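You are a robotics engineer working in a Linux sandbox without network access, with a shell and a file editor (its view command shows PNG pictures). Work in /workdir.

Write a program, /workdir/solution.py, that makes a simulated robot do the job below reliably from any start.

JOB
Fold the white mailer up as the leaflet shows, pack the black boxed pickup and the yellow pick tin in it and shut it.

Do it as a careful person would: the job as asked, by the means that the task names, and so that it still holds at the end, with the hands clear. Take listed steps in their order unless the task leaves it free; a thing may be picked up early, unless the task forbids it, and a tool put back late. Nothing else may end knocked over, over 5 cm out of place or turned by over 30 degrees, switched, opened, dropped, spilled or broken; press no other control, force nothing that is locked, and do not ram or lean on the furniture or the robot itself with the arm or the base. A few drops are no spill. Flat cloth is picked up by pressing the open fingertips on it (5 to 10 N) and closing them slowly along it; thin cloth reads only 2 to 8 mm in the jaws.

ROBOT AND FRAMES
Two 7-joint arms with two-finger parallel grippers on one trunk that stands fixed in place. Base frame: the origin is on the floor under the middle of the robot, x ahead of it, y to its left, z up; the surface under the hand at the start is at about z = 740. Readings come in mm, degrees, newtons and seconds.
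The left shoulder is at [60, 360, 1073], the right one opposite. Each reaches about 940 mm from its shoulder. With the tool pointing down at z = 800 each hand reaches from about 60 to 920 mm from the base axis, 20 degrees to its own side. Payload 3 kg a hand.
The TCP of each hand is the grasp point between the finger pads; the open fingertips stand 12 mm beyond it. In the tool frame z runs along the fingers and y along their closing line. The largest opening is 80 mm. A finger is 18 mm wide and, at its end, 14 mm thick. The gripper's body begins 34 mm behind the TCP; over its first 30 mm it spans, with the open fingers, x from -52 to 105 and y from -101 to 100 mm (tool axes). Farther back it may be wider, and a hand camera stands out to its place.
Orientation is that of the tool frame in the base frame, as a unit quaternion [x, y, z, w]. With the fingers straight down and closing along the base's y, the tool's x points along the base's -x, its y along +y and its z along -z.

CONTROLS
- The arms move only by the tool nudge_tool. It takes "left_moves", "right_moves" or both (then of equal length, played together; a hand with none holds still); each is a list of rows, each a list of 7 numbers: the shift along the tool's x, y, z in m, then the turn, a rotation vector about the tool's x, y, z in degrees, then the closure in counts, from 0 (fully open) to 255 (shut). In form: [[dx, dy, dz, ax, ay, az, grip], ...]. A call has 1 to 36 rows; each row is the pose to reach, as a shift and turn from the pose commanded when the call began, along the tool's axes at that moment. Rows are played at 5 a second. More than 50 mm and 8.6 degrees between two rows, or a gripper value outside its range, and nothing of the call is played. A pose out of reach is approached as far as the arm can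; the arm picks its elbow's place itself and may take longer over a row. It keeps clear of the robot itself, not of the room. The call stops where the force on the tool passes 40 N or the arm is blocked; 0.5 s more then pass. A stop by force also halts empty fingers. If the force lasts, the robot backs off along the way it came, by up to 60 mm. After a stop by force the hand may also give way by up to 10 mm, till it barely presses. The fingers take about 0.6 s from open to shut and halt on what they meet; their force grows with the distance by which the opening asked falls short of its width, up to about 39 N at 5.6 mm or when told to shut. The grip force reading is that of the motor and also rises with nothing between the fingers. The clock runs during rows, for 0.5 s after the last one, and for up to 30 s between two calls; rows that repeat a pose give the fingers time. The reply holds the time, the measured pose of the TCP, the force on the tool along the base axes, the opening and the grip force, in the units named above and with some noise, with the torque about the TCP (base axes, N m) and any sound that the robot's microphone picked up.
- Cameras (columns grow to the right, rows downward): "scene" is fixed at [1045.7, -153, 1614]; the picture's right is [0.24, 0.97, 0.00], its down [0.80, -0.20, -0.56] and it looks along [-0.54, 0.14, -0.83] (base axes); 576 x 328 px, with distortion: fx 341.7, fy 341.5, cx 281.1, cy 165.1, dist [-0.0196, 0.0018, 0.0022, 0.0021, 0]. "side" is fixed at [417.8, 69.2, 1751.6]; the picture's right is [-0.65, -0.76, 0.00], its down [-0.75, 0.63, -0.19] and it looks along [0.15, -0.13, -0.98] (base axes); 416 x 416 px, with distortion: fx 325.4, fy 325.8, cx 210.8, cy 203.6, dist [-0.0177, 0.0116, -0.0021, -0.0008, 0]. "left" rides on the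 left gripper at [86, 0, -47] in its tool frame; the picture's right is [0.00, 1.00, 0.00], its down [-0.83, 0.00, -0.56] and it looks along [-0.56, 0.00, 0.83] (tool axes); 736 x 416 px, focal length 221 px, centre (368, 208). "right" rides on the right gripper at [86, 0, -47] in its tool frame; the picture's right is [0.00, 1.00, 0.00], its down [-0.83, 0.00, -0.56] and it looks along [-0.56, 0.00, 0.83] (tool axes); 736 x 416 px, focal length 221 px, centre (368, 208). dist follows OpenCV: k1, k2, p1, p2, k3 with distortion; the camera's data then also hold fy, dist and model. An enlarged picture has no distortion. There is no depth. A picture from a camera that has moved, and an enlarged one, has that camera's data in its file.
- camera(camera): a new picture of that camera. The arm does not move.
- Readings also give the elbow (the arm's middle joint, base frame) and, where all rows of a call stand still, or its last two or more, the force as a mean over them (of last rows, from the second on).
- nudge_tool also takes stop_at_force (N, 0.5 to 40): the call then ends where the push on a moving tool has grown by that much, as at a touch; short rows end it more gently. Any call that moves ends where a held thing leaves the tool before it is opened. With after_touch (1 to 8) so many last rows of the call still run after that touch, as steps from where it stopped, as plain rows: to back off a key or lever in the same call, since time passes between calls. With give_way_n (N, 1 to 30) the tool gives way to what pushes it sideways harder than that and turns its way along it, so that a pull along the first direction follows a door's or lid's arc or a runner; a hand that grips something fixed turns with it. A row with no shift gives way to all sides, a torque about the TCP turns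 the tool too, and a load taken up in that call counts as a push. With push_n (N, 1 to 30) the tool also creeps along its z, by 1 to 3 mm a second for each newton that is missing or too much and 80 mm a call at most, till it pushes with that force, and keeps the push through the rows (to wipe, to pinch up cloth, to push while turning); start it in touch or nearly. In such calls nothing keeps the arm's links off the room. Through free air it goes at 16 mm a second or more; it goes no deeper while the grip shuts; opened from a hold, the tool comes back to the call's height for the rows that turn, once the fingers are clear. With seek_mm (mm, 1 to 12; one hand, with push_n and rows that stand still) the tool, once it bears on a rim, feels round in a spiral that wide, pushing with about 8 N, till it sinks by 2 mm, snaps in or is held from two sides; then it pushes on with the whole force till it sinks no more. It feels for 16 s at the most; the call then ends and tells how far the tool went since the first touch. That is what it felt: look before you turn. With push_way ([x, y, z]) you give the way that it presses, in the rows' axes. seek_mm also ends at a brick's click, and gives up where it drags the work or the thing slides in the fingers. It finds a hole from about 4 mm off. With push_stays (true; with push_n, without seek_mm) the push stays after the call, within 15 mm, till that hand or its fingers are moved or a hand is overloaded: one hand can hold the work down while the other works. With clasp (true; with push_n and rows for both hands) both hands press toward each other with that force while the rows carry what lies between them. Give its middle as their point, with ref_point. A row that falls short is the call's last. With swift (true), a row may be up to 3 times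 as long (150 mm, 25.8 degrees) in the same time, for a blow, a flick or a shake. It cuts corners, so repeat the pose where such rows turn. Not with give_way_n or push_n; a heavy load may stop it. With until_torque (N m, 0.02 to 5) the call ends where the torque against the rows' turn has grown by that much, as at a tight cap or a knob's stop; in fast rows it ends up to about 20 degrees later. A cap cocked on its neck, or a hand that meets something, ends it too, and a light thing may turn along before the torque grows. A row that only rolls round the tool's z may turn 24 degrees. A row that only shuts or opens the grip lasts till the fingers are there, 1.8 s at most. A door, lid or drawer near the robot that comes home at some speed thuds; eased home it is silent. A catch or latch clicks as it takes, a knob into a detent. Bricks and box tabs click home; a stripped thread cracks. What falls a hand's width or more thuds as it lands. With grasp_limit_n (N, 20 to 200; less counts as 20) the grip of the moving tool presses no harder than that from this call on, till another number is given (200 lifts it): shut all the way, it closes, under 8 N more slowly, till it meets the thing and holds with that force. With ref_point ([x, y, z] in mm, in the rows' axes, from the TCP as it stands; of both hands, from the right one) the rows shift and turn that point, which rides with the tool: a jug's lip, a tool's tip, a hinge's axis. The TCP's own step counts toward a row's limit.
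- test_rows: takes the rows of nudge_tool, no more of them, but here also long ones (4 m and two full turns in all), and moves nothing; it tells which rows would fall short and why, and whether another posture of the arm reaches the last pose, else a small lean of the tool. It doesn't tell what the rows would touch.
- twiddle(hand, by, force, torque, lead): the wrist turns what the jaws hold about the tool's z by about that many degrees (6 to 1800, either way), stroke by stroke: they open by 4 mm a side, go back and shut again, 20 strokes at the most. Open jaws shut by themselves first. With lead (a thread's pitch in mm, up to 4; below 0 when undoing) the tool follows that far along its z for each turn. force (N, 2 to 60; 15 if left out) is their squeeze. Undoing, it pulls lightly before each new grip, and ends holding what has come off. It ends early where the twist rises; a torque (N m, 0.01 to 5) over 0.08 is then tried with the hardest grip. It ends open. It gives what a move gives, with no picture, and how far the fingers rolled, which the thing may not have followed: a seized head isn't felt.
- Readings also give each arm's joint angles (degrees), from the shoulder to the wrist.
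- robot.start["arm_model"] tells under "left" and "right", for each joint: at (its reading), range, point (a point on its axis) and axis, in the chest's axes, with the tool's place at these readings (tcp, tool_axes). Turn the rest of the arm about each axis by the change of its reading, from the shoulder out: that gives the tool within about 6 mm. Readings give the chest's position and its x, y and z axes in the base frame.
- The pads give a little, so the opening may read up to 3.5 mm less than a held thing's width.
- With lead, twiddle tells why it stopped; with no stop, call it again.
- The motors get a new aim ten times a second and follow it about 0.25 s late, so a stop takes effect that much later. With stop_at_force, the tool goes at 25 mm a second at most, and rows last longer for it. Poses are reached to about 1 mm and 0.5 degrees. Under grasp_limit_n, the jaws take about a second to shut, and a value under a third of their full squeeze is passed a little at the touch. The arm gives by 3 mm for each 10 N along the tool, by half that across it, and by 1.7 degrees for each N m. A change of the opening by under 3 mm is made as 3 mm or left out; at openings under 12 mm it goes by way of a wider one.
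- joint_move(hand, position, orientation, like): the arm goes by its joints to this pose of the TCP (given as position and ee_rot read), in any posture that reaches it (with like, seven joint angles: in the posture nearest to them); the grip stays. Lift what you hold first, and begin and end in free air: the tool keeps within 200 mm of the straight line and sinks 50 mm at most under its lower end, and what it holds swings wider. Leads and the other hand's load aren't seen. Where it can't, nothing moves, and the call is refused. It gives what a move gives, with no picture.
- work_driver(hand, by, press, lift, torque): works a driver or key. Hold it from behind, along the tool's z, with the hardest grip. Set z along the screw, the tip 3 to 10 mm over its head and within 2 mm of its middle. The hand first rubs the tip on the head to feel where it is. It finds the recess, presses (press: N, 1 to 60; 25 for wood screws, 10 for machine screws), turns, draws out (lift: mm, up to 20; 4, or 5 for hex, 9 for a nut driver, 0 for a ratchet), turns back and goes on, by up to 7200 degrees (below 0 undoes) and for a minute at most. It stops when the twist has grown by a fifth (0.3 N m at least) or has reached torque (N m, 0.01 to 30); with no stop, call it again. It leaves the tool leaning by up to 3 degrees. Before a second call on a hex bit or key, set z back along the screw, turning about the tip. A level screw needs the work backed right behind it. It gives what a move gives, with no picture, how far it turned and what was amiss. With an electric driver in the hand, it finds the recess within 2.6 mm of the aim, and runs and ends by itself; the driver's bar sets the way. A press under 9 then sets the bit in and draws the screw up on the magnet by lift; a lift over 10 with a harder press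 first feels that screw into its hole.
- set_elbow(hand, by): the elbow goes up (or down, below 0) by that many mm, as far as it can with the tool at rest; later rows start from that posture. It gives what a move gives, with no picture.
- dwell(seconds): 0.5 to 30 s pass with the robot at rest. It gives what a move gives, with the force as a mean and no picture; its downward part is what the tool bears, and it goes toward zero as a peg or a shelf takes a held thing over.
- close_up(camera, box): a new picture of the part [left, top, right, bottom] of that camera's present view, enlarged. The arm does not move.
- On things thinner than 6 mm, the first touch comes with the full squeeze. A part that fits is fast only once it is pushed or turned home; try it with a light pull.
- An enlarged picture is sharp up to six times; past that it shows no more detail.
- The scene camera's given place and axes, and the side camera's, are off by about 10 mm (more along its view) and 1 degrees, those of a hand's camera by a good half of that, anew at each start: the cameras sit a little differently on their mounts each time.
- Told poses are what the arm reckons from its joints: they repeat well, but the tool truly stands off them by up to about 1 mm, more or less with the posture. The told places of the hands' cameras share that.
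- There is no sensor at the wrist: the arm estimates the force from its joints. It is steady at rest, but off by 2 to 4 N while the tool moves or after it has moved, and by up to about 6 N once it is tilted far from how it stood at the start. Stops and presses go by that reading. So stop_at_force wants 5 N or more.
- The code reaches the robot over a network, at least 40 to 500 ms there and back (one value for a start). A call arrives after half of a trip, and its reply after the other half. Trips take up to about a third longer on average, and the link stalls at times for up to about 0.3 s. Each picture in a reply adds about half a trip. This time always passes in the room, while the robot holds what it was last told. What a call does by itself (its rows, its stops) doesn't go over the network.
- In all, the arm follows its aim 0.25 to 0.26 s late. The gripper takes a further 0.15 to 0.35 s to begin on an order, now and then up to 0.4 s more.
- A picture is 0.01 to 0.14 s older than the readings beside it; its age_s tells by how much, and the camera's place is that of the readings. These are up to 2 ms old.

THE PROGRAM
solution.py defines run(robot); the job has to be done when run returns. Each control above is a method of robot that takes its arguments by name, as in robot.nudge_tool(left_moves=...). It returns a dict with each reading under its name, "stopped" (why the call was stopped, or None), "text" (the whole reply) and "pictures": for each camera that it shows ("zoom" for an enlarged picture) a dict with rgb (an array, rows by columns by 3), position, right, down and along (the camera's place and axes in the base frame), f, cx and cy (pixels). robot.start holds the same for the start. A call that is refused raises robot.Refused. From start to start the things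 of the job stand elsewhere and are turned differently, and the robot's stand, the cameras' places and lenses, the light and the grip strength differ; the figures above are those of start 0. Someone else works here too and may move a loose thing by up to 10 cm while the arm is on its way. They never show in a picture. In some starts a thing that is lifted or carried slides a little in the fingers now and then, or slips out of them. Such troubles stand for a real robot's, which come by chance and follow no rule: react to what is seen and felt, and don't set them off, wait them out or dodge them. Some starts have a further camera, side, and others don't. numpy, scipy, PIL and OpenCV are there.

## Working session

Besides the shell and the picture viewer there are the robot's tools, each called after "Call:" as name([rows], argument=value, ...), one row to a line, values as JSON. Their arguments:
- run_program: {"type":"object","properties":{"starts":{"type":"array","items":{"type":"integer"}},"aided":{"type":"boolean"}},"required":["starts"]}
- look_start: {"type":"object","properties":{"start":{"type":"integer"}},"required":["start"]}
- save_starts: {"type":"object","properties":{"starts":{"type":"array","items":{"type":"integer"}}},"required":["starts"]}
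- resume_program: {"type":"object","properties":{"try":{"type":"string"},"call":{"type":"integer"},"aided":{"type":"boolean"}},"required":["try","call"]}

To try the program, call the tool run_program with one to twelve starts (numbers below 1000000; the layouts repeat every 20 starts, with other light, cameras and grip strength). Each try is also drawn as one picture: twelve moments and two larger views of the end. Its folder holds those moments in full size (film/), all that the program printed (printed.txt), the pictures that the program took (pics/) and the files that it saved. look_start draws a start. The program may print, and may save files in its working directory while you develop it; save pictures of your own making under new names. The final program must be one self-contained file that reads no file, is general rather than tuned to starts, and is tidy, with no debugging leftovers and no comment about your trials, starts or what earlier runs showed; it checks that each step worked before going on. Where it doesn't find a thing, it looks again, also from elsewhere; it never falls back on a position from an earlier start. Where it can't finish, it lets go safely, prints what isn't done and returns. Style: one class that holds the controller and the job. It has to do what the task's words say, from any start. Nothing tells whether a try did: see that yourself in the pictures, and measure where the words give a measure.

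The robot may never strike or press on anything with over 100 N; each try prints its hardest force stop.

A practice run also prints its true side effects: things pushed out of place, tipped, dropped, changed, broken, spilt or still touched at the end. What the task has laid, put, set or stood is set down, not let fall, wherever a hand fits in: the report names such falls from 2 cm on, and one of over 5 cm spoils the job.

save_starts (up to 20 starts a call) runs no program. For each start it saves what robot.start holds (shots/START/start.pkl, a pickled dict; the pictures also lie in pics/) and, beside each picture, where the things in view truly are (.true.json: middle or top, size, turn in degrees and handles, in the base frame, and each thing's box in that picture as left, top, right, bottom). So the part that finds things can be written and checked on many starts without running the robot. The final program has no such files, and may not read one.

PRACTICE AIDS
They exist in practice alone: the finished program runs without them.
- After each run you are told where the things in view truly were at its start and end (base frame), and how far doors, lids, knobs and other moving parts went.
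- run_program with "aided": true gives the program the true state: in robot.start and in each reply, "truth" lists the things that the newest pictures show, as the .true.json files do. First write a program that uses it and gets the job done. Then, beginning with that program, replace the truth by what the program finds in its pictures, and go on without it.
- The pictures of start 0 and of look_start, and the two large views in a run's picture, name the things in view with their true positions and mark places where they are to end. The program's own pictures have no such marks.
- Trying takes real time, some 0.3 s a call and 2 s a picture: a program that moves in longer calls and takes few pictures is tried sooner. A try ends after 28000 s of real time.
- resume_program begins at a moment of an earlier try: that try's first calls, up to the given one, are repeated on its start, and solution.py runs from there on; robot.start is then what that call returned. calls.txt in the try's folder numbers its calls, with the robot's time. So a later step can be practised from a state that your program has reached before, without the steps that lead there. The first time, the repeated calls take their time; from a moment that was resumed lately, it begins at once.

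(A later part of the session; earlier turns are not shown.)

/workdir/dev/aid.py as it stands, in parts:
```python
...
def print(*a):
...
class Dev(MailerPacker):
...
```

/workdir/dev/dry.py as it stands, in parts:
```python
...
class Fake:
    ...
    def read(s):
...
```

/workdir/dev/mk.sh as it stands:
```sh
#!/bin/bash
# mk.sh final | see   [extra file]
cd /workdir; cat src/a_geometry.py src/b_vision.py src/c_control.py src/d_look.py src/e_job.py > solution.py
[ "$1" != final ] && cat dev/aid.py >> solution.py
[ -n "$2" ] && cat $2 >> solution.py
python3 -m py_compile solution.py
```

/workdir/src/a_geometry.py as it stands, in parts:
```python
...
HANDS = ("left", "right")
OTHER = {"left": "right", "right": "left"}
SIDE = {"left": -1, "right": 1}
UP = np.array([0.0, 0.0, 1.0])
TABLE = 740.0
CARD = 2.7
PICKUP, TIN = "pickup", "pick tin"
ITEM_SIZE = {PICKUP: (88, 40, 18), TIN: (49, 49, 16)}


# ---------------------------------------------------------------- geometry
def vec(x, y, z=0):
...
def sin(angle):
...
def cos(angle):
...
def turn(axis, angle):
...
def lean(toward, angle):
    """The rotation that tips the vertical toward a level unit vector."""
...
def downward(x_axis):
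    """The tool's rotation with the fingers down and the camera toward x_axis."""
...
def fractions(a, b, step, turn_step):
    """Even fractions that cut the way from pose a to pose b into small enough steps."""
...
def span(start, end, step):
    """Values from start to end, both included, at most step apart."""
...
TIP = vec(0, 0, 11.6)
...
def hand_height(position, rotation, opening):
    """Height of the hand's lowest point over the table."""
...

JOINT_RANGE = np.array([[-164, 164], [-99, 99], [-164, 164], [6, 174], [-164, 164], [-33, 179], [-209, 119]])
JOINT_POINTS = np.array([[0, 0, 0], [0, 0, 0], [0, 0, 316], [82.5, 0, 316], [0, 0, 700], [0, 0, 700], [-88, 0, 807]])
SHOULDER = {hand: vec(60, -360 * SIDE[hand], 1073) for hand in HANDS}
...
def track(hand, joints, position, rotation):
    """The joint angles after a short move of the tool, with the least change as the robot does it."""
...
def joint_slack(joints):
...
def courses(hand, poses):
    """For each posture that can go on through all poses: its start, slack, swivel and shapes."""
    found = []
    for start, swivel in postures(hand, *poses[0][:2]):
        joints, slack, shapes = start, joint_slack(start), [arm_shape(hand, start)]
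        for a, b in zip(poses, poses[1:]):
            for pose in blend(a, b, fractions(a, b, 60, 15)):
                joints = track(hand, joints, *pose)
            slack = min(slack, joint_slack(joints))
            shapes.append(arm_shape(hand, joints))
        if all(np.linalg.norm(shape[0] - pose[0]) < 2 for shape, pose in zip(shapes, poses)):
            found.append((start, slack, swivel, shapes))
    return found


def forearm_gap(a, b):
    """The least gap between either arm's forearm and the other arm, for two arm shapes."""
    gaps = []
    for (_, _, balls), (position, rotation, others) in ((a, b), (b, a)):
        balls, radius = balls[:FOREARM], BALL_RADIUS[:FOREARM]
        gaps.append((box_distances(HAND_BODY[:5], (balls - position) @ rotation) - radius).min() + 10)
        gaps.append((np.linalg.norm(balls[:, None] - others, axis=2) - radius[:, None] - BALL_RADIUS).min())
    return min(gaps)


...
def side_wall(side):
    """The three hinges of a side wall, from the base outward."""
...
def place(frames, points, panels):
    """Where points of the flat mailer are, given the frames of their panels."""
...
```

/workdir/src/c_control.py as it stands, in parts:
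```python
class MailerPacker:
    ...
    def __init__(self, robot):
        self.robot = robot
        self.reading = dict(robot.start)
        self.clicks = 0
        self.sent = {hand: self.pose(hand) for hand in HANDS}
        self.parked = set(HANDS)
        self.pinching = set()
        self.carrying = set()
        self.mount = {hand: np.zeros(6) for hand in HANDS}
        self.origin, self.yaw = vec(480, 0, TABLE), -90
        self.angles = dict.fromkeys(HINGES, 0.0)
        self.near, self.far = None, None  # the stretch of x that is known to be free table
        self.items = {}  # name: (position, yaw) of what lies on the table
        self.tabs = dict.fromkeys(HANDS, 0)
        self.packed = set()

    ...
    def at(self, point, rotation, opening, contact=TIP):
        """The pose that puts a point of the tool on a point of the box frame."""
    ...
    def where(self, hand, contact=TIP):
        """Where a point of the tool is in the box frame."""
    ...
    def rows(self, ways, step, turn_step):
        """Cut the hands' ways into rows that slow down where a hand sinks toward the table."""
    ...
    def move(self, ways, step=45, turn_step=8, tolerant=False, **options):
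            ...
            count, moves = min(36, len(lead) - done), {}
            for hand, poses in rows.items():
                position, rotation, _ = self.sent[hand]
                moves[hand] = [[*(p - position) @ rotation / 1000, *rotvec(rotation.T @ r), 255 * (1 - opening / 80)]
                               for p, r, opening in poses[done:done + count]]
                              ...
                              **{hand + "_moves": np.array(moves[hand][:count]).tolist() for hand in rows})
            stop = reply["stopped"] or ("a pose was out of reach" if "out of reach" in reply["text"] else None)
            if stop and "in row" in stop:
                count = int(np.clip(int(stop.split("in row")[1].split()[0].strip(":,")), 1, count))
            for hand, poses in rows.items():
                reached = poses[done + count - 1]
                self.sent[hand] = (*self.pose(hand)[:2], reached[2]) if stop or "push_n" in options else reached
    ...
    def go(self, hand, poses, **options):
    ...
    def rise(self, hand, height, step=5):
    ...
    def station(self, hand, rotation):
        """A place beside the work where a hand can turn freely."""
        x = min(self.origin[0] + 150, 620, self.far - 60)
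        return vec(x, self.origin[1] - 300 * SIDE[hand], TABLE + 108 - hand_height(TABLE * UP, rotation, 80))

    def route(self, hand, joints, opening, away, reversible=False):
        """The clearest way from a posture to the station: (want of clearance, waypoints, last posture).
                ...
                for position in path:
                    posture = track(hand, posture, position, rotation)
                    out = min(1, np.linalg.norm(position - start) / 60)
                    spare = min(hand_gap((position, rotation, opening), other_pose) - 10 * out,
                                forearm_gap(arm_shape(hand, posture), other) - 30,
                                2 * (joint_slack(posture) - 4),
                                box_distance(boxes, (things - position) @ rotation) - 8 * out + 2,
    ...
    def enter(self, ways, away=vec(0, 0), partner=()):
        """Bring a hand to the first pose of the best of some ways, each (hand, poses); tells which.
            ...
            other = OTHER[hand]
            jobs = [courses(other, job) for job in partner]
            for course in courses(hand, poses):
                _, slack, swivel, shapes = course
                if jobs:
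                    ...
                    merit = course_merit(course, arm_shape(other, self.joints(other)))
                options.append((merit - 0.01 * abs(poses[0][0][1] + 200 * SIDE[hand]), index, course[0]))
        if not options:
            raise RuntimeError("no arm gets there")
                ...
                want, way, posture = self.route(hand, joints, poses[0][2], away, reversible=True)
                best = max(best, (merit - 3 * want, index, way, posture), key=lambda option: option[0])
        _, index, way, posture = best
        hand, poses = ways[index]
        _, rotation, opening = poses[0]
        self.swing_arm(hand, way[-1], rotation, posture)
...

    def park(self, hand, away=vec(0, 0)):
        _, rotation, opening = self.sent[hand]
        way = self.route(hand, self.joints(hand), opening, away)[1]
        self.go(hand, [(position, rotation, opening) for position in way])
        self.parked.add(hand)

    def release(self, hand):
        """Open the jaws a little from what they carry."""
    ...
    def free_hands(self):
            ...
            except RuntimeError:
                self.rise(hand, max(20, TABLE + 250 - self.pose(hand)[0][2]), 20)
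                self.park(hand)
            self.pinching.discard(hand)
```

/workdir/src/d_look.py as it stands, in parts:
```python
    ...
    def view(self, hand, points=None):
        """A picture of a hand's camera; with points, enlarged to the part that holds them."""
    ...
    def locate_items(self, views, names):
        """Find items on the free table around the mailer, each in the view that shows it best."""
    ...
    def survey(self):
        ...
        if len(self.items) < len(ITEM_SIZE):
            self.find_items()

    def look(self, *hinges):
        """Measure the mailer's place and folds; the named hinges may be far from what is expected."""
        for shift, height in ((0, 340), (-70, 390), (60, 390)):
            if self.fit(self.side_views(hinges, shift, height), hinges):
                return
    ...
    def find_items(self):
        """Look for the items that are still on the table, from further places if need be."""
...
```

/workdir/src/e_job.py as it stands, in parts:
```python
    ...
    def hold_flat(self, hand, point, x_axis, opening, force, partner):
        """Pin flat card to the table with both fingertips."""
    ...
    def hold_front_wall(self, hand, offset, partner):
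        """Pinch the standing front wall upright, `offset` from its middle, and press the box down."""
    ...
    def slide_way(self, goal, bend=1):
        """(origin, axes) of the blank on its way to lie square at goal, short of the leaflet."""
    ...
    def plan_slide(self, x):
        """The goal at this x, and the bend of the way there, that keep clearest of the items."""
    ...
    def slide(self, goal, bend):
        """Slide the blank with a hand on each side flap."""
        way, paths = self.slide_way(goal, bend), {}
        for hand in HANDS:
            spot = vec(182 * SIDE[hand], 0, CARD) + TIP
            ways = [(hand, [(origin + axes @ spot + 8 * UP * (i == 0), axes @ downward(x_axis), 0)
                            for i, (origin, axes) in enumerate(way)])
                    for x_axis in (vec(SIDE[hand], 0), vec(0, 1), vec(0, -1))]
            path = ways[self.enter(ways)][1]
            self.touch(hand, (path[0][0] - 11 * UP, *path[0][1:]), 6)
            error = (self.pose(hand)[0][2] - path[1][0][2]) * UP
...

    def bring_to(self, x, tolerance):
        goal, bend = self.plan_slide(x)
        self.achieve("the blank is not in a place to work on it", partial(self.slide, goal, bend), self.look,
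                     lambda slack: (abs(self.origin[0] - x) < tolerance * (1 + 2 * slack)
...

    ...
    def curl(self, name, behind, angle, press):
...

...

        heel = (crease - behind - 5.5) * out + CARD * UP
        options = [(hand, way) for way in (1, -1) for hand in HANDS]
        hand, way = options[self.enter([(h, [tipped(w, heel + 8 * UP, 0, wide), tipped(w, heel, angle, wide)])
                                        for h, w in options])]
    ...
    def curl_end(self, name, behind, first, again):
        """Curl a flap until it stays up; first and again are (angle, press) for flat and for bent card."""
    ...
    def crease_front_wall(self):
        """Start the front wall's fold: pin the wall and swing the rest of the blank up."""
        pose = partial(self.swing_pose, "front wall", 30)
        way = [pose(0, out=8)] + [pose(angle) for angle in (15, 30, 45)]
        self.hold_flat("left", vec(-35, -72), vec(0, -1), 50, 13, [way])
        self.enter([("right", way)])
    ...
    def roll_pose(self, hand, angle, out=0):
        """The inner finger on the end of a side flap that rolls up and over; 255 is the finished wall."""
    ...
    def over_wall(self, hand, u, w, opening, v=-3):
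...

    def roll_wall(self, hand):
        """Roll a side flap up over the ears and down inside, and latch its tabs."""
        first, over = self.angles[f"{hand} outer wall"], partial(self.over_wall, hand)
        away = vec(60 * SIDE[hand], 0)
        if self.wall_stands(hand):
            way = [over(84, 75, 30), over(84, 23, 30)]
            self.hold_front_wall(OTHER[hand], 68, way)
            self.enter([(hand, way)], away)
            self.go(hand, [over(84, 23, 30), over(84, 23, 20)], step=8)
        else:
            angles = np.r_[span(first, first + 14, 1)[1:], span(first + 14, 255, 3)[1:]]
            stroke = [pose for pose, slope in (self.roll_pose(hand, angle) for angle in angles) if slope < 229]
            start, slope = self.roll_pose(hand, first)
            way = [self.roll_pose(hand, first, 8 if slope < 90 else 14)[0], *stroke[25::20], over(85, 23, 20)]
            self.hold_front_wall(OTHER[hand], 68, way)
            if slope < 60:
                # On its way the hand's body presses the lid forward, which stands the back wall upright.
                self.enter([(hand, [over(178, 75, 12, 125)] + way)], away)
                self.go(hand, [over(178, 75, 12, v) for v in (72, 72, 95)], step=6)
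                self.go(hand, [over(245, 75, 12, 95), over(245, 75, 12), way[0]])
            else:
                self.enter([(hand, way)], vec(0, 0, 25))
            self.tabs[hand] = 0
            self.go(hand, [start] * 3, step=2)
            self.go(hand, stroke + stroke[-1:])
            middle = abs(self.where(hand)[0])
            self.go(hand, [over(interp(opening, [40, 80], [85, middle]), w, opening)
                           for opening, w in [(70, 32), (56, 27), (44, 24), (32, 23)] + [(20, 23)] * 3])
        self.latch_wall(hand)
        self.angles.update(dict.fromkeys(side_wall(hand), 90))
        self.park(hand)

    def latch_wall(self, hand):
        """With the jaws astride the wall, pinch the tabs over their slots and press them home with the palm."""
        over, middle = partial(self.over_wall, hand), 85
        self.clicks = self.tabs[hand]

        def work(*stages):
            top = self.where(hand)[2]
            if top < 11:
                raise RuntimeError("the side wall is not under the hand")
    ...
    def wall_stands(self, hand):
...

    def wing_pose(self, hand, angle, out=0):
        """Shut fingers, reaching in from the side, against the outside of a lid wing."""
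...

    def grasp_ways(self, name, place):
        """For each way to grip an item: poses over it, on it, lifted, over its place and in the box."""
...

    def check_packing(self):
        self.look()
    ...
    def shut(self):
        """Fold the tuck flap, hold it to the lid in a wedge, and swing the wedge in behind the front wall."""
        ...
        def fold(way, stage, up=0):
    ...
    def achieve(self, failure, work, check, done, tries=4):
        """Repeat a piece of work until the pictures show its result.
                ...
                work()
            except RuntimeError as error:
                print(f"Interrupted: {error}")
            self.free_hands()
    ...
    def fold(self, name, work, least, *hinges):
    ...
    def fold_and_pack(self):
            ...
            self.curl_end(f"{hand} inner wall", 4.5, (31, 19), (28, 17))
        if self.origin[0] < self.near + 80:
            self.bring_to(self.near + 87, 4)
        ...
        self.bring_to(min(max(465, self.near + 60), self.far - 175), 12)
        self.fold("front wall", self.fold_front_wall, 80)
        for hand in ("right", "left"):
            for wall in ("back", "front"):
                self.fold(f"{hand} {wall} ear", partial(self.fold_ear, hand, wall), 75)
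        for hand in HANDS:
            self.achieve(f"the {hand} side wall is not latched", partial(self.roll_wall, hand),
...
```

View /workdir/runs/092_start13/film.png

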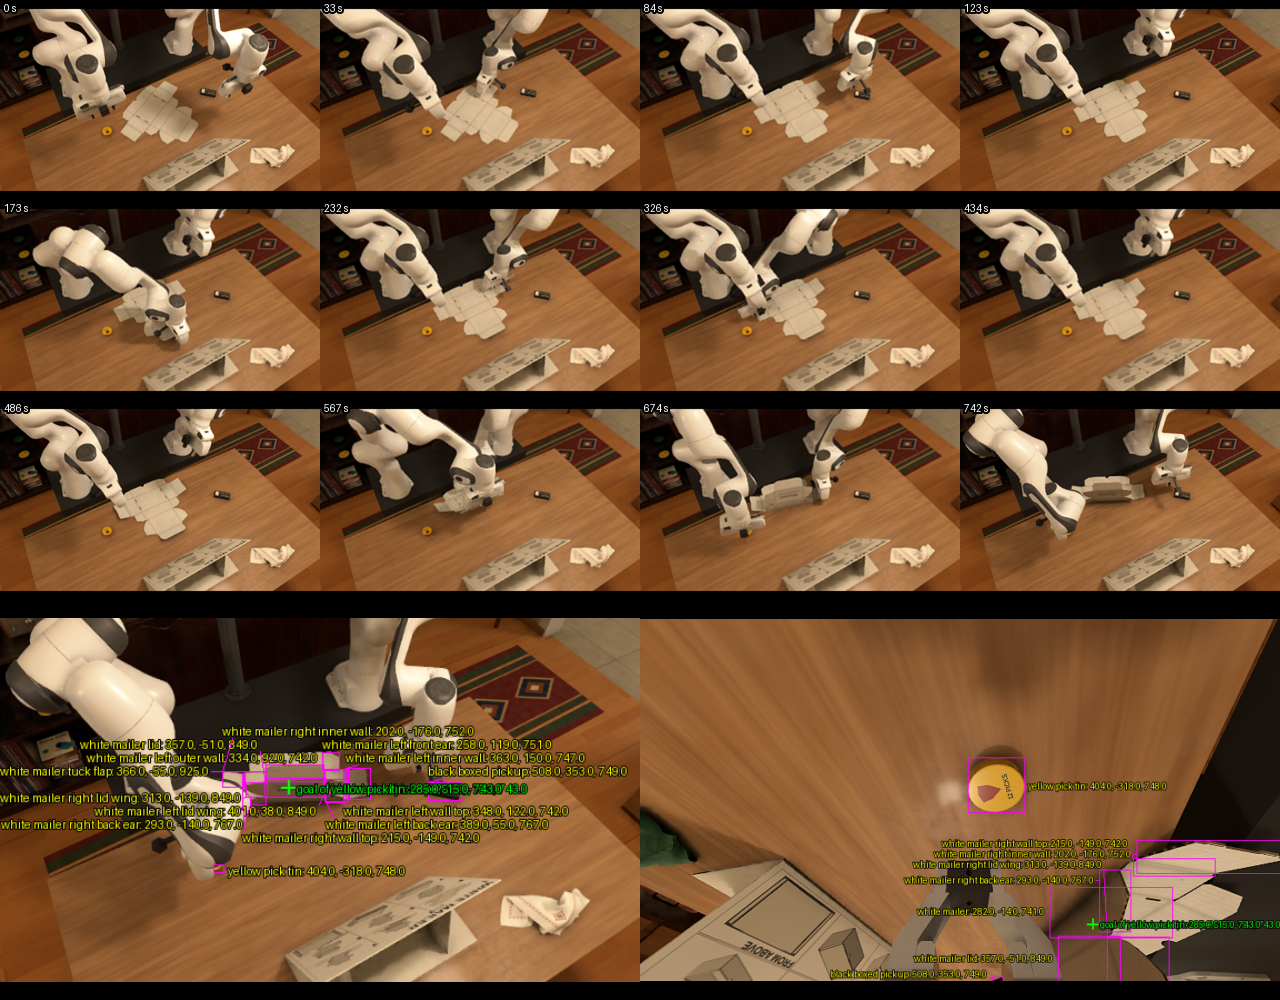

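```bash
cd /workdir
python3 - <<'E'
import re
def sub(path, old, new, count=1):
    s=open(path).read(); assert s.count(old)>=1, (path, old[:60]); assert count>1 or s.count(old)==1,(path,old[:60],s.count(old)); open(path,'w').write(s.replace(old,new))
J='/workdir/src/e_job.py'; C='/workdir/src/c_control.py'; L='/workdir/src/d_look.py'; V='/workdir/src/b_vision.py'
# slide spots
sub(J,'''        way, paths = self.slide_way(goal, bend), {}
        for hand in HANDS:
            spot = vec(182 * SIDE[hand], 0, CARD) + TIP
            ways = [(hand, [(origin + axes @ spot + 8 * UP * (i == 0), axes @ downward(x_axis), 0)
                            for i, (origin, axes) in enumerate(way)])
                    for x_axis in (vec(SIDE[hand], 0), vec(0, 1), vec(0, -1))]
''','''        way, paths = self.slide_way(goal, bend), {}
        for hand, side in SIDE.items():
            grips = [(182, vec(side, 0)), (182, vec(0, -1)), (120, vec(0, -1))]
            if self.angles["back wall"] < 20:
                grips += [(182, vec(0, 1)), (120, vec(side, 0))]
            ways = [(hand, [(origin + axes @ vec(u * side, -4, CARD + 8 * (i == 0)) + TIP, axes @ downward(x_axis), 0)
                            for i, (origin, axes) in enumerate(way)]) for u, x_axis in grips]
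''')
sub(J,'''        goal, bend = self.plan_slide(x)
''','''        goal, bend = self.plan_slide(x)
''')
# curl options
sub(J,'''        heel = (crease - behind - 5.5) * out + CARD * UP
        options = [(hand, way) for way in (1, -1) for hand in HANDS]
''','''        heel = (crease - behind - 5.5) * out + vec(0, -5 * abs(out[0]), CARD)
        options = [(hand, way) for way in (1, -1) for hand in HANDS if way != out[0]]
''')
# front crease
sub(J,'''partial(self.swing_pose, "front wall", 30)''','''partial(self.swing_pose, "front wall", 20)''')
sub(J,'''self.hold_flat("left", vec(-35, -72), vec(0, -1), 50, 13, [way])''','''self.hold_flat("left", vec(-22, -72), vec(0, -1), 78, 13, [way])''')
# roll and latch
s=open(J).read(); a=s.index('    def roll_wall(self, hand):'); b=s.index('    def wing_pose(')
s=s[:a]+'''    def roll_wall(self, hand):
        """Roll a side flap up over the ears and down inside, and latch its tabs."""
        first, *rest = [self.angles[name] for name in side_wall(hand)]
        if first > 80:
            way = [self.over_wall(hand, 84, w, 30) for w in (75, 23)]
            self.hold_front_wall(OTHER[hand], 68, way)
            self.enter([(hand, way)], vec(60 * SIDE[hand], 0))
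            self.go(hand, way[1:], step=8, stop_at_force=15)
        else:
            self.tabs[hand] = 0
            (self.gather_flap if sum(rest) > 95 else self.roll_flap)(hand)
        self.latch_wall(hand)
        self.angles.update(dict.fromkeys(side_wall(hand), 90))
        self.park(hand)

    def roll_flap(self, hand):
        """Roll a side flap by its end, until the jaws are astride the wall."""
        first, over = self.angles[f"{hand} outer wall"], partial(self.over_wall, hand)
        angles = np.r_[span(first, first + 14, 1)[1:], span(first + 14, 255, 3)[1:]]
        stroke = [pose for pose, slope in (self.roll_pose(hand, angle) for angle in angles) if slope < 229]
        start, slope = self.roll_pose(hand, first)
        way = [self.roll_pose(hand, first, 8 if slope < 90 else 14)[0], *stroke[25::20], over(85, 23, 20)]
        self.hold_front_wall(OTHER[hand], 68, way)
        if slope < 60:
            # On its way the hand's body presses the lid forward, which stands the back wall upright.
            self.enter([(hand, [over(178, 75, 12, 125)] + way)], vec(60 * SIDE[hand], 0))
            self.go(hand, [over(178, 75, 12, v) for v in (72, 72, 95)], step=6)
            self.go(hand, [over(245, 75, 12, 95), over(245, 75, 12), way[0]])
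        else:
            self.enter([(hand, way)], vec(0, 0, 25))
        self.go(hand, [start] * 3, step=2)
        self.go(hand, stroke + stroke[-1:])
        middle = abs(self.where(hand)[0])
        self.go(hand, [over(interp(opening, [40, 80], [85, middle]), w, opening)
                       for opening, w in [(70, 32), (56, 27), (44, 24), (32, 23)]])

    def gather_flap(self, hand):
        """Stand a side flap that has sprung back up with the outer finger, and fold it in with the inner one."""
        def pose(outer, w, opening):
            return self.over_wall(hand, outer - opening / 2, w, opening)

        first = self.angles[f"{hand} outer wall"]
        outer, low = 100 + 60 * cos(first), max(60 * sin(first) - 8, 20)
        way = [pose(outer, low + 50, 80), pose(outer, low, 80), pose(90, 46, 80), pose(90, 55, 80)]
        self.hold_front_wall(OTHER[hand], 68, way)
        self.enter([(hand, way)], vec(0, 0, 25))
        self.go(hand, way[1:] + [pose(90, 55, opening) for opening in range(76, 42, -4)], step=4)
        self.go(hand, [pose(90, 55 - 32 * share, 44 - 12 * share) for share in span(0, 1, 0.1)], stop_at_force=15)

    def latch_wall(self, hand):
        """With the jaws astride the wall, hold its inner side against the ears and press the tabs home with the palm."""
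        def press(u, opening, force, count):
            top = self.where(hand)[2]
            if top < 11:
                raise RuntimeError("the side wall is not under the hand")
            self.go(hand, [self.over_wall(hand, u, top - force / 2.5, opening)] * count, step=1.5, tolerant=True)
            self.tabs[hand] = self.clicks

        self.clicks, middle = self.tabs[hand], 85
        for shift in (9, 12, 7):
            self.go(hand, [self.over_wall(hand, middle, 23, 20)] * 3, step=3, tolerant=True)
            press(middle, 6, 4, 6)
            middle = np.clip(abs(self.where(hand)[0]), 81, 89)
            press(middle, 16, 0, 4)
            press(middle + shift, 16, 0, 2)
            for force in (12, 17, 21, 25, 29):
                if self.clicks < 2:
                    press(middle + shift, 16, force, 3)
            press(middle + shift, 16, 0, 2)
            if self.clicks >= 2:
                break
        press(middle, 22, 0, 4)
        press(middle, 22, 24, 3)
        self.go(hand, [self.over_wall(hand, middle, w, 22) for w in (20, 80)], step=10)

    def check_wall(self, hand):
        """Look at a side wall.  It stays upright only with its inner side, which is hard to see, down in the box."""
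        self.look(*side_wall(hand)[:1 if self.tabs[hand] >= 2 else 3])
        if self.angles[f"{hand} outer wall"] > 80:
            self.angles.update(dict.fromkeys(side_wall(hand), 90))

'''+s[b:]
open(J,'w').write(s)
sub(J,'''        for hand in HANDS:
            self.curl_end(f"{hand} inner wall", 4.5, (31, 19), (28, 17))
        if self.origin[0] < self.near + 80:''','''        if self.origin[0] < self.near + 80:''')
sub(J,'''        self.fold("front wall", self.fold_front_wall, 80)
''','''        self.fold("front wall", self.fold_front_wall, 80)
        self.find_items()
        for hand in HANDS:
            self.curl_end(f"{hand} inner wall", 4.5, (31, 19), (28, 17))
''')
sub(J,'''        for hand in HANDS:
            self.achieve(f"the {hand} side wall is not latched", partial(self.roll_wall, hand),
                         partial(self.look, *side_wall(hand)),
                         lambda slack: self.wall_stands(hand) and (self.tabs[hand] >= 2 or slack == 1))
''','''        self.find_items()
        for hand in HANDS:
            self.achieve(f"the {hand} side wall is not latched", partial(self.roll_wall, hand),
                         partial(self.check_wall, hand),
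                         lambda slack: self.angles[f"{hand} outer wall"] > 80 and (self.tabs[hand] >= 2 or slack == 1))
''')
sub(J,'''        except RuntimeError as error:
            print(f"Not done: {error}.")''','''        except Exception as error:
            print(f"Not done: {error}; the mailer is not packed and shut.")''')
# planner
sub(C,'''        self.carrying = set()
''','''        self.carrying = set()
        self.entered = {}  # hand: the posture in which it began its work
        self.shunned = []  # such postures from which the work was out of reach
''')
sub(C,'''            stop = reply["stopped"] or ("a pose was out of reach" if "out of reach" in reply["text"] else None)
''','''            stop = reply["stopped"]
            if "out of reach" in reply["text"]:
                stop = stop or "a pose was out of reach"
                self.shunned += [self.entered[hand] for hand in rows if hand in self.entered]
''')
sub(C,'''            jobs = [courses(other, job) for job in partner]
''','''            jobs = [courses(other, job) for job in partner]
            cramped = max(0, 330 - min(np.linalg.norm((p - SHOULDER[hand])[:2]) for p, _, _ in poses))
''')
sub(C,'''                options.append((merit - 0.01 * abs(poses[0][0][1] + 200 * SIDE[hand]), index, course[0]))
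''','''                merit -= 0.8 * cramped + 0.01 * abs(poses[0][0][1] + 200 * SIDE[hand]) + 0.5 * index
                merit -= 40 * sum(np.abs(course[0] - joints).max() < 15 for joints in self.shunned)
                options.append((merit, index, course[0]))
''')
sub(C,'''(merit - 3 * want, index, way, posture), key=lambda option: option[0])
        _, index, way, posture = best
        hand, poses = ways[index]
''','''(merit - 3 * want, index, joints, way, posture), key=lambda option: option[0])
        _, index, joints, way, posture = best
        hand, poses = ways[index]
        self.entered[hand] = joints
''')
sub(C,'''                self.rise(hand, max(20, TABLE + 250 - self.pose(hand)[0][2]), 20)
                self.park(hand)
''','''                self.rise(hand, max(20, TABLE + 250 - self.pose(hand)[0][2]), 20)
                self.park(hand, tolerant=True)
''')
sub(C,'''    def park(self, hand, away=vec(0, 0)):
        _, rotation, opening = self.sent[hand]
        way = self.route(hand, self.joints(hand), opening, away)[1]
        self.go(hand, [(position, rotation, opening) for position in way])
''','''    def park(self, hand, away=vec(0, 0), tolerant=False):
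        _, rotation, opening = self.sent[hand]
        way = self.route(hand, self.joints(hand), opening, away)[1]
        self.go(hand, [(position, rotation, opening) for position in way], tolerant=tolerant)
        if hand_height(*self.pose(hand)) < 60:
            raise RuntimeError(f"the {hand} hand does not get away from the table")
''')
E
sh dev/mk.sh see && (N=12 timeout 560 python3 dev/dry.py 0 1 2 3 4 5 6 7 8 9 > /tmp/d1.txt & N=12 timeout 560 python3 dev/dry.py 10 11 12 13 14 15 16 17 18 19 > /tmp/d2.txt; wait; cat /tmp/d1.txt /tmp/d2.txt | tr -d '\n' | sed 's/\([0-9]* t=\)/\n\1/g; s/    */ |/g')
```

```text
0 t=1213 calls=496 cpu=16 |#12 slide [442.5 -20. ] |#117 slide [465. -20.]
1 t=1255 calls=514 cpu=19 |#12 slide [359.4 -20. ] |#65 slide [374.1 -10. ] |#134 slide [465. |0.]
2 t=1208 calls=495 cpu=16 |#12 slide [429.8 -40. ] |#116 slide [465. -40.]
3 t=1212 calls=496 cpu=17 |#12 slide [331.6 -40. ] |#116 slide [465. -70.]
4 t=1238 calls=498 cpu=39 |#12 slide [275.1 -20. ] |#117 slide [423.1 |0. ]
5 t=1184 calls=478 cpu=17 |#12 slide [464.7 -20. ] |TIGHT roll_wall left fore 200 joint 1 leaflet 162 item 
906 t=1205 calls=495 cpu=18 |#12 slide [398.8 -20. ] |#116 slide [465. -20.]
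7 t=1215 calls=496 cpu=19 |#12 slide [384.7 -70. ] |#116 slide [ 465. -100.]
8 t=1246 calls=513 cpu=20 |#12 slide [347.4 -70. ] |#64 slide [362.1 -80. ] |#133 slide [465. -80.]
9 t=1250 calls=513 cpu=20 |#12 slide [493.1 -60. ] |TIGHT curl left fore 173 joint -3 leaflet 14 item 186 |UNREACHED left |UNREACHED left |UNREACHED left |TIGHT curl left fore 186 joint -30 leaflet 23 item 176 |TIGHT curl left fore 200 joint -27 leaflet 53 item 177 |TIGHT curl left fore 177 joint -17 leaflet 48 item 183 |ROUTE left 175 [ -0.  243.2  30.3] |TIGHT curl left fore 174 joint -80 leaflet 61 item 141 |UNREACHED left |UNREACHED left
10 t=1242 calls=513 cpu=20 |#12 slide [321.7 -50. ] |#64 slide [336.7 -60. ] |#133 slide [465. -50.]
11 t=1212 calls=496 cpu=18 |#12 slide [351.6 -40. ] |#116 slide [465. -60.]
12 t=1252 calls=514 cpu=42 |#12 slide [281.1 -60. ] |#65 slide [292.6 -60. ] |#134 slide [ 429.1 -140. ] |TIGHT slide right fore 200 joint 2 leaflet 200 item 118 |TIGHT fold_ear right fore 200 joint 2 leaflet 93 item 183 |TIGHT roll_wall right fore 200 joint 2 leaflet 93 item 
18313 t=1214 calls=496 cpu=19 |#12 slide [333.1 -20. ] |#116 slide [465. -20.]
14 t=1210 calls=495 cpu=27 |#12 slide [ 338.9 -170. ] |#115 slide [ 465. -200.] |TIGHT pack right fore 63 joint -4 leaflet 200 item 200 |TIGHT pack right fore 63 joint -4 leaflet 200 item 200 |TIGHT pack right fore 64 joint 1 leaflet 200 item 
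20015 t=1227 calls=497 cpu=19 |#12 slide [367.5 -20. ] |#117 slide [465. -20.]
16 t=1209 calls=495 cpu=22 |#12 slide [ 340.8 -120. ] |#115 slide [ 465. -140.] |TIGHT pack right fore 91 joint 1 leaflet 200 item 200 |TIGHT pack right fore 91 joint 1 leaflet 200 item 
20017 t=1209 calls=495 cpu=19 |#12 slide [390.8 -50. ] |#116 slide [465. -80.]
18 t=1213 calls=496 cpu=35 |#12 slide [282.8 -20. ] |TIGHT crease_front_wall right fore 13 joint 35 leaflet 36 item 200 |#116 slide [430.8 -40. ]
19 t=1217 calls=496 cpu=28 |#12 slide [ 302.1 -130. ] |#116 slide [ 450.1 -130. ] |TIGHT slide right fore 83 joint 0 leaflet 200 item 33
```

```bash
cd /workdir && cat > /tmp/dbg.py <<'E'
_route=Dev.route; _swing=Dev.swing_arm; _cr=Dev.check_rows
import os
OP=os.environ.get('OP','')
def route(s,hand,joints,opening,away,reversible=False):
    r=_route(s,hand,joints,opening,away,reversible)
    if s.op in OP.split(','): print(' route',s.op,hand,reversible,joints.round(),'want %.0f'%r[0], r[2].round() if len(r)>2 else '')
    return r
Dev.route=route
def cr(s,rows,p):
    _cr(s,rows,p)
    if s.op in OP.split(',') and 'ROWS' in os.environ:
        for h in rows: print('  at',h,s.joints(h).round(),rows[h][-1][0].round())
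Dev.check_rows=cr
E
sh dev/mk.sh see /tmp/dbg.py; OP=curl N=9 python3 dev/dry.py 9;  OP=slide N=40 python3 dev/dry.py 19 | tail -12; OP=crease_front_wall N=12 python3 dev/dry.py 18; OP=pack ROWS=1 N=22 python3 dev/dry.py 14
```

```text
9 t=1250 calls=513 cpu=22 
   #12 slide [493.1 -60. ] 
   route curl left True [ 25.  79.  18.  37. -19.  66. -53.] want 0 [-11.  24.  23. 122. -16.  36. -67.] 
   TIGHT curl left fore 173 joint -3 leaflet 14 item 186 
   UNREACHED left 
   UNREACHED left 
   UNREACHED left 
   TIGHT curl left fore 186 joint -30 leaflet 23 item 176 
   TIGHT curl left fore 200 joint -27 leaflet 53 item 177 
   TIGHT curl left fore 177 joint -17 leaflet 48 item 183
   route slide left False [ -4.  25.  44. 151. -60.  20.   6.] want 0 [-49.  18.  69. 148. -35.  30. -39.] 
   #116 slide [ 450.1 -130. ] 
   route slide left True [  6.  26.  34. 150. -61.  16.   7.] want 0 [-42.  13.  63. 149. -26.  28. -45.] 
   route slide right True [ 10.  19.  31. 166.  80. -10. -40.] want 17 [ 79.  11. -84. 156.  27.  26. -29.] 
   route slide right True [ 39.  19. -31. 166. -80. -10.  90.] want 26 [-62.   1.  52. 157.  -1.  23.  -9.] 
   route slide right True [ 10.  18.  31. 168.  70.  -9. -31.] want 10 [ 40.   1. -50. 157.   1.  23. -11.] 
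   route slide right True [ 40.  18. -31. 168. -70.  -9.  80.] want 20 [-42.   1.  32. 157.  -1.  23. -10.] 
   route slide right True [ 10.  17.  29. 170.  60.  -9. -21.] want 9 [ 22.   1. -32. 157.   1.  23. -11.] 
   route slide right True [ 40.  17. -29. 170. -60.  -9.  71.] want 15 [-51.   1.  41. 157.  -1.  23.  -9.] 
   TIGHT slide right fore 83 joint 0 leaflet 200 item 33 
   route slide right False [ 50.  20. -26. 152.  39.  13. -13.] want 0 [ 38.  21. -44. 134.  27.  33. -27.] 
   route slide left False [ -5.  33.  38. 134. -47.  27. -18.] want 0 [-27.  27.  47. 128. -33.  38. -47.]
18 t=1213 calls=496 cpu=35 
   #12 slide [282.8 -20. ] 
   route crease_front_wall left True [ 50.  20.  11. 154. -29.   7.  89.] want 0 [  7.  -2.   5. 160.   0.  22.  12.] 
   route crease_front_wall right True [ -7.  50.  39. 111. -51.  38.  64.] want 0 [-102.    9.  102.  160.  -23.   24.   22.] 
   TIGHT crease_front_wall right fore 13 joint 35 leaflet 36 item 200 
   route crease_front_wall right False [-97. -43. 128. 115.  47.  47.   3.] want 0 [-72. -16.  86. 159.  38.  27. -20.] 
   route crease_front_wall left False [ 45.  20.  14. 153. -36.   9.  94.] want 0 [ -0.  -2.  13. 160.   1.  22.  11.] 
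   #116 slide [430.8 -40. ]
14 t=1210 calls=495 cpu=28 
   #12 slide [ 338.9 -170. ] 
   #115 slide [ 465. -200.] 
   route pack right True [-116.   41.   74.  153.  -62.   39.  -77.] want 0 [-81.  51.  68. 120. -52.  53. -74.] 
   at right [-81.  51.  68. 120. -52.  53. -74.] [ 399. -520.  821.] 
   at right [-116.   40.   74.  153.  -61.   38.  -78.] [ 399. -520.  758.] 
   at right [-102.   45.   57.  148.  -73.   33.  -70.] [ 399. -520.  758.] 
   at right [-102.   45.   57.  148.  -73.   33.  -70.] [ 399. -520.  758.] 
   at right [-102.   45.   57.  148.  -73.   33.  -70.] [ 399. -520.  841.] 
   at right [-120.   39.   80.  154.  -56.   40.  -80.] [ 405. -440.  841.] 
   at right [-114.    7.   91.  167.  -35.    7.   10.] [ 460. -224.  836.] 
   TIGHT pack right fore 63 joint -4 leaflet 200 item 200 
   at right [-114.  -11.  139.  156.   22.   10.    5.] [ 460. -224.  773.] 
   TIGHT pack right fore 63 joint -4 leaflet 200 item 200 
   at right [-139.  -22.  168.  151.   43.    1.  -13.] [ 460. -224.  773.] 
   TIGHT pack right fore 64 joint 1 leaflet 200 item 200 
   at right [-139.  -22.  168.  151.   43.    1.  -13.] [ 405. -224.  841.] 
   route pack right False [-83.  -2. 104. 165. -10.   7.  31.] want 0 [-69.  32.  52. 128. -45.  31.  16.] 
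   at right [-83.  -2. 104. 165. -10.   7.  31.] [ 602. -500.  861.] 
   route pack left True [-29.  20.  51. 152. -59.  14.  38.] want 0 [-26.  38.  52. 119. -48.  36.  17.] 
   at left [-26.  38.  52. 119. -48.  36.  17.] [407. 128. 821.] 
   at left [-29.  20.  51. 152. -59.  15.  38.] [407. 128. 760.] 
   at left [-15.  31.  34. 145. -83.  13.  57.] [407. 128. 760.]
```

```bash
cd /workdir && cat > dev/ed.py <<'E'
A,V,C,L,J=['/workdir/src/%s.py'%n for n in ('a_geometry','b_vision','c_control','d_look','e_job')]
def sub(path, old, new):
    s=open(path).read(); assert s.count(old)==1,(path,old[:70],s.count(old)); open(path,'w').write(s.replace(old,new))
def between(path, a, b, new):
    s=open(path).read(); i=s.index(a); j=s.index(b,i); open(path,'w').write(s[:i]+new+s[j:])
E
cat > dev/dryall.sh <<'E'
cd /workdir; sh dev/mk.sh see && (N=${N:-8} timeout 560 python3 dev/dry.py 0 1 2 3 4 5 6 7 8 9 > /tmp/d1.txt & N=${N:-8} timeout 560 python3 dev/dry.py 10 11 12 13 14 15 16 17 18 19 > /tmp/d2.txt; wait; cat /tmp/d1.txt /tmp/d2.txt | grep -v '#.* slide' | awk '/^[0-9]/{printf "\n%s %s",$1,$4;next}{$1=$1;printf " |%s",$0}')
E
PYTHONPATH=dev python3 - <<'E'
from ed import *
sub(A,'[6, 174]','[35, 174]')
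sub(A,'''def forearm_gap(a, b):''','''def cramp(hand, position):
    """How much too near to its shoulder a place is for a hand that points down."""
    return max(0, 325 - np.linalg.norm((position - SHOULDER[hand])[:2]))


def forearm_gap(a, b):''')
sub(C,'''            cramped = max(0, 330 - min(np.linalg.norm((p - SHOULDER[hand])[:2]) for p, _, _ in poses))
''','''            cramped = max(cramp(hand, pose[0]) for pose in poses)
''')
sub(C,' + 0.5 * index','')
sub(C,'x = min(self.origin[0] + 150, 620, self.far - 60)','x = min(max(self.origin[0] + 150, 570), 620, self.far - 60)')
between(J,'''            grips = [(182''','''            path = ways[self.enter(ways)][1]''','''            spot = min((vec(u * side, -8, CARD) + TIP for u in (182, 120, 55)),
                       key=lambda s: max(15, *(cramp(hand, origin + axes @ s) for origin, axes in way)))
            x_axes = [vec(0, -1)] + [vec(side, 0), vec(0, 1)] * (self.angles["back wall"] < 20)
            ways = [(hand, [(origin + axes @ spot + 8 * UP * (i == 0), axes @ downward(x_axis), 0)
                            for i, (origin, axes) in enumerate(way)]) for x_axis in x_axes]
''')
between(J,'''    def grasp_ways(self''','''    def check_packing''','''    def grasp_ways(self, hand, name, place):
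        """For each way to grip an item: poses over it, on it, lifted, on the way to the box, over and at its place."""
        (position, yaw), (_, width, height) = self.items[name], ITEM_SIZE[name]
        rotation, shift = lean(vec(0, -1), 8) @ downward(vec(0, -1)), vec(0, -8 * (name == PICKUP))
        carry = [self.at(point + shift, rotation, 0) for point in (
            vec(240 * SIDE[hand], -55, 90), place + vec(0, -55, 90), place + 85 * UP, place + 21.5 * UP)]
        ways = []
        for heading in ([yaw - 90, yaw + 90] if name == PICKUP else [-90, -135, -45, -180, 0]):
            axes = turn(UP, heading)
            ways.append([(position + axes @ (shift + w * UP - rotation @ TIP), axes @ rotation, opening)
                         for w, opening in ((70, width + 26), (height - 9, width + 26), (90, 0))] + carry)
        return ways

    def pack(self, name, place):
        """Take an item by its upper half and lower it into the box as far as the hand fits."""
        if name not in self.items:
            raise RuntimeError(f"the {name} is not to be seen")
        hand = "left" if self.items[name][0][1] > self.origin[1] else "right"
        ways = self.grasp_ways(hand, name, place)
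        hover = ways[self.enter([(hand, way) for way in ways])][0]
        self.locate_items([self.view(hand)], [name])
        ways = [way for way in self.grasp_ways(hand, name, place) if len(fractions(hover, way[0], 25, 20)) == 1]
        if not ways:
            raise RuntimeError(f"the {name} has moved")
        hover, grasp, lifted, beside, front, above, inside = ways[0]
        self.go(hand, [hover, grasp, grasp], step=10)
        self.go(hand, [(*grasp[:2], 0)] * 8, grasp_limit_n=20)
        self.items.pop(name)
        self.carrying.add(hand)
        for poses in ([self.sent[hand]], [lifted], [beside], [front, above]):
            self.go(hand, poses, step=25)
            if not -5 < self.reading[hand + "_width"] - ITEM_SIZE[name][1] < 4:
                raise RuntimeError(f"the {name} is not held well")
        self.go(hand, [inside], step=4, stop_at_force=9)
        self.release(hand)
        self.go(hand, [(*pose[:2], self.sent[hand][2]) for pose in (above, front)], step=15)
        self.park(hand)

''')
E
sh dev/dryall.sh
```

```text
0 cpu=19
1 cpu=23
2 cpu=20
3 cpu=21
4 cpu=35 |Interrupted: the hands would meet |Interrupted: the hands would meet |Interrupted: the hands would meet
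5 cpu=17 |TIGHT roll_wall left fore 200 joint 1 leaflet 162 item 90
6 cpu=19
7 cpu=19
8 cpu=20
9 cpu=17
10 cpu=24
11 cpu=22
12 cpu=39 |TIGHT slide right fore 49 joint 3 leaflet 104 item 112 |TIGHT fold_ear right fore 200 joint 2 leaflet 93 item 183 |TIGHT roll_wall right fore 200 joint 2 leaflet 93 item 183
13 cpu=19
14 cpu=26
15 cpu=19
16 cpu=22 |TIGHT curl right fore 84 joint -4 leaflet 44 item 200 |TIGHT curl right fore 77 joint -13 leaflet 36 item 200 |ROUTE right 35 [ 0. 242.3 30.7] |TIGHT curl right fore 81 joint -14 leaflet 49 item 116
17 cpu=18
18 cpu=30 |Interrupted: the hands would meet |Interrupted: the hands would meet |Interrupted: the hands would meet
19 cpu=23 |TIGHT slide right fore 200 joint 2 leaflet 104 item 33
```

```bash
cd /workdir && PYTHONPATH=dev python3 - <<'E'
from ed import *
between(J,'''        for hand, side in SIDE.items():
            spot = min(''','''            x_axes =''','''        spots = min((np.outer(pair, vec(1, 0)) + vec(0, -8, CARD) + TIP for pair in SLIDE_SPOTS),
                    key=lambda pair: max(15, *(cramp(hand, origin + axes @ spot)
                                               for hand, spot in zip(HANDS, pair) for origin, axes in way)))
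        for (hand, side), spot in zip(SIDE.items(), spots):
''')
sub(A,'''ITEM_SIZE = {PICKUP: (88, 40, 18), TIN: (49, 49, 16)}
''','''ITEM_SIZE = {PICKUP: (88, 40, 18), TIN: (49, 49, 16)}
SLIDE_SPOTS = [(-182, 182), (-182, 120), (-120, 182), (-120, 120), (-182, 55), (-55, 182)]  # u of the two hands
''')
E
sh dev/mk.sh see /tmp/dbg.py; OP=curl ROWS=1 N=17 python3 dev/dry.py 16; OP=fold_ear,roll_wall ROWS=1 N=200 python3 dev/dry.py 12 | grep -B3 -A1 TIGHT; OP=roll_wall ROWS=1 N=200 python3 dev/dry.py 5 | grep -B3 -A1 TIGHT
```

```text
16 t=1211 calls=495 cpu=22 
   #12 slide [ 340.8 -120. ] 
   route curl right True [ -3.  40.  26. 117. -34.  30. -43.] want 0 [-41.  18.  32. 134. -18.  32. -84.] 
   at right [-41.  18.  32. 134. -18.  32. -84.] [ 585. -120.  762.] 
   at right [ -3.  40.  26. 117. -34.  30. -42.] [ 585. -120.  762.] 
   at right [ -3.  40.  26. 117. -34.  30. -42.] [ 585. -120.  752.] 
   at right [ -3.  41.  25. 117. -35.  29. -42.] [ 585. -120.  750.] 
   at right [ -4.  42.  26. 115. -33.  32. -44.] [ 585. -120.  747.] 
   at right [ -3.  43.  26. 116. -34.  31. -43.] [ 585. -120.  741.] 
   at right [ -3.  43.  25. 115. -34.  30. -43.] [ 584. -120.  743.] 
   at right [ -1.  42.  23. 117. -38.  26. -39.] [ 576. -120.  757.] 
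   at right [ 44.  41. -27. 119. -89.  -6.  27.] [ 582. -120.  757.] 
   at right [ 11.  37.  10. 123. -45.  14. -29.] [ 582. -120.  782.] 
   route curl right False [  8.  33.  13. 125. -43.  16. -31.] want 0 [-39.  14.  29. 142. -17.  15. -85.] 
   at right [  8.  33.  13. 125. -43.  16. -31.] [ 570. -420.  870.] 
   route curl right True [ -3.  40.  26. 118. -34.  30. -43.] want 0 [-41.  18.  32. 134. -18.  32. -84.] 
   at right [-41.  18.  32. 134. -18.  32. -84.] [ 584. -120.  762.] 
   at right [ -3.  40.  26. 118. -34.  30. -42.] [ 584. -120.  762.]
   #12 slide [281.1 -60. ] 
   #65 slide [292.6 -60. ] 
   #134 slide [ 429.1 -140. ] 
   TIGHT slide right fore 49 joint 3 leaflet 104 item 112 
   route fold_ear left True [ -2.  34.  35. 135. -50.  25. -14.] want 0 [-28.  25.  48. 131. -32.  36. -45.] 
--
   at right [-54.  32.  63. 156. -76.  29. -11.] [ 374. -208.  788.] 
   at right [-54.  32.  63. 156. -76.  29. -11.] [ 374. -208.  833.] 
   route fold_ear right False [-70.  28.  82. 160. -62.  32. -21.] want 3 [-88.  52.  77. 134. -67.  57. -56.] 
   TIGHT fold_ear right fore 200 joint 2 leaflet 93 item 183 
   at right [-70.  28.  82. 160. -62.  32. -21.] [ 544. -440.  860.] 
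--
   at right [-54.  32.  63. 156. -76.  29. -11.] [ 374. -208.  788.] 
   at right [-54.  32.  63. 156. -76.  29. -11.] [ 374. -208.  833.] 
   route roll_wall right False [-70.  28.  82. 160. -62.  32. -21.] want 3 [-88.  52.  77. 134. -67.  57. -56.] 
   TIGHT roll_wall right fore 200 joint 2 leaflet 93 item 183 
   at right [-70.  28.  82. 160. -62.  32. -21.] [ 544. -440.  860.] 
   at left [ -4.  29.  39. 139. -46.  25. -16.] [410.  48. 788.] 
   at left [ -4.  29.  39. 139. -46.  25. -16.] [410.  48. 833.] 
   route roll_wall left False [-11.  22.  48. 141. -36.  28. -23.] want 0 [-40.  32.  48. 123. -37.  41. -57.] 
   TIGHT roll_wall left fore 200 joint 1 leaflet 162 item 90 
   at left [-11.  22.  48. 141. -36.  28. -23.] [615. 280. 860.]
```

```bash
cd /workdir && PYTHONPATH=dev python3 - <<'E'
from ed import *
sub(A,'''                joints = track(hand, joints, *pose)
            slack = min(slack, joint_slack(joints))
''','''                before, joints = joints, track(hand, joints, *pose)
                slack = min(slack, joint_slack(joints), 45 - np.abs(joints - before).max())
''')
sub(A,'''    """For each posture that can go on through all poses: its start, slack, swivel and shapes."""''',
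'''    """For each posture that can go on through all poses: its start, slack, swivel and shapes.

    The slack is small where a joint nears its end or has to race.
    """''')
sub(C,'''                    posture = track(hand, posture, position, rotation)
''','''                    before, posture = posture, track(hand, posture, position, rotation)
''')
sub(C,'''                                2 * (joint_slack(posture) - 4),''','''                                2 * (joint_slack(posture) - 4), 20 - np.abs(posture - before).max(),''')
E
sh dev/dryall.sh
```

```text
0 cpu=19
1 cpu=20
2 cpu=17
3 cpu=18
4 cpu=25
5 cpu=20 |TIGHT roll_wall left fore 200 joint 1 leaflet 162 item 90
6 cpu=19
7 cpu=19
8 cpu=21
9 cpu=18
10 cpu=23 |ROUTE right 7 [ 30. -55. 81.] |TIGHT fold_wing right fore 200 joint 3 leaflet 87 item 200
11 cpu=20
12 cpu=28 |TIGHT slide right fore 49 joint 3 leaflet 104 item 112 |TIGHT fold_ear right fore 200 joint 2 leaflet 93 item 183 |TIGHT roll_wall right fore 200 joint 2 leaflet 93 item 183
13 cpu=20
14 cpu=22
15 cpu=20
16 cpu=20
17 cpu=19
18 cpu=26
19 cpu=24 |TIGHT slide right fore 200 joint 2 leaflet 104 item 33
```

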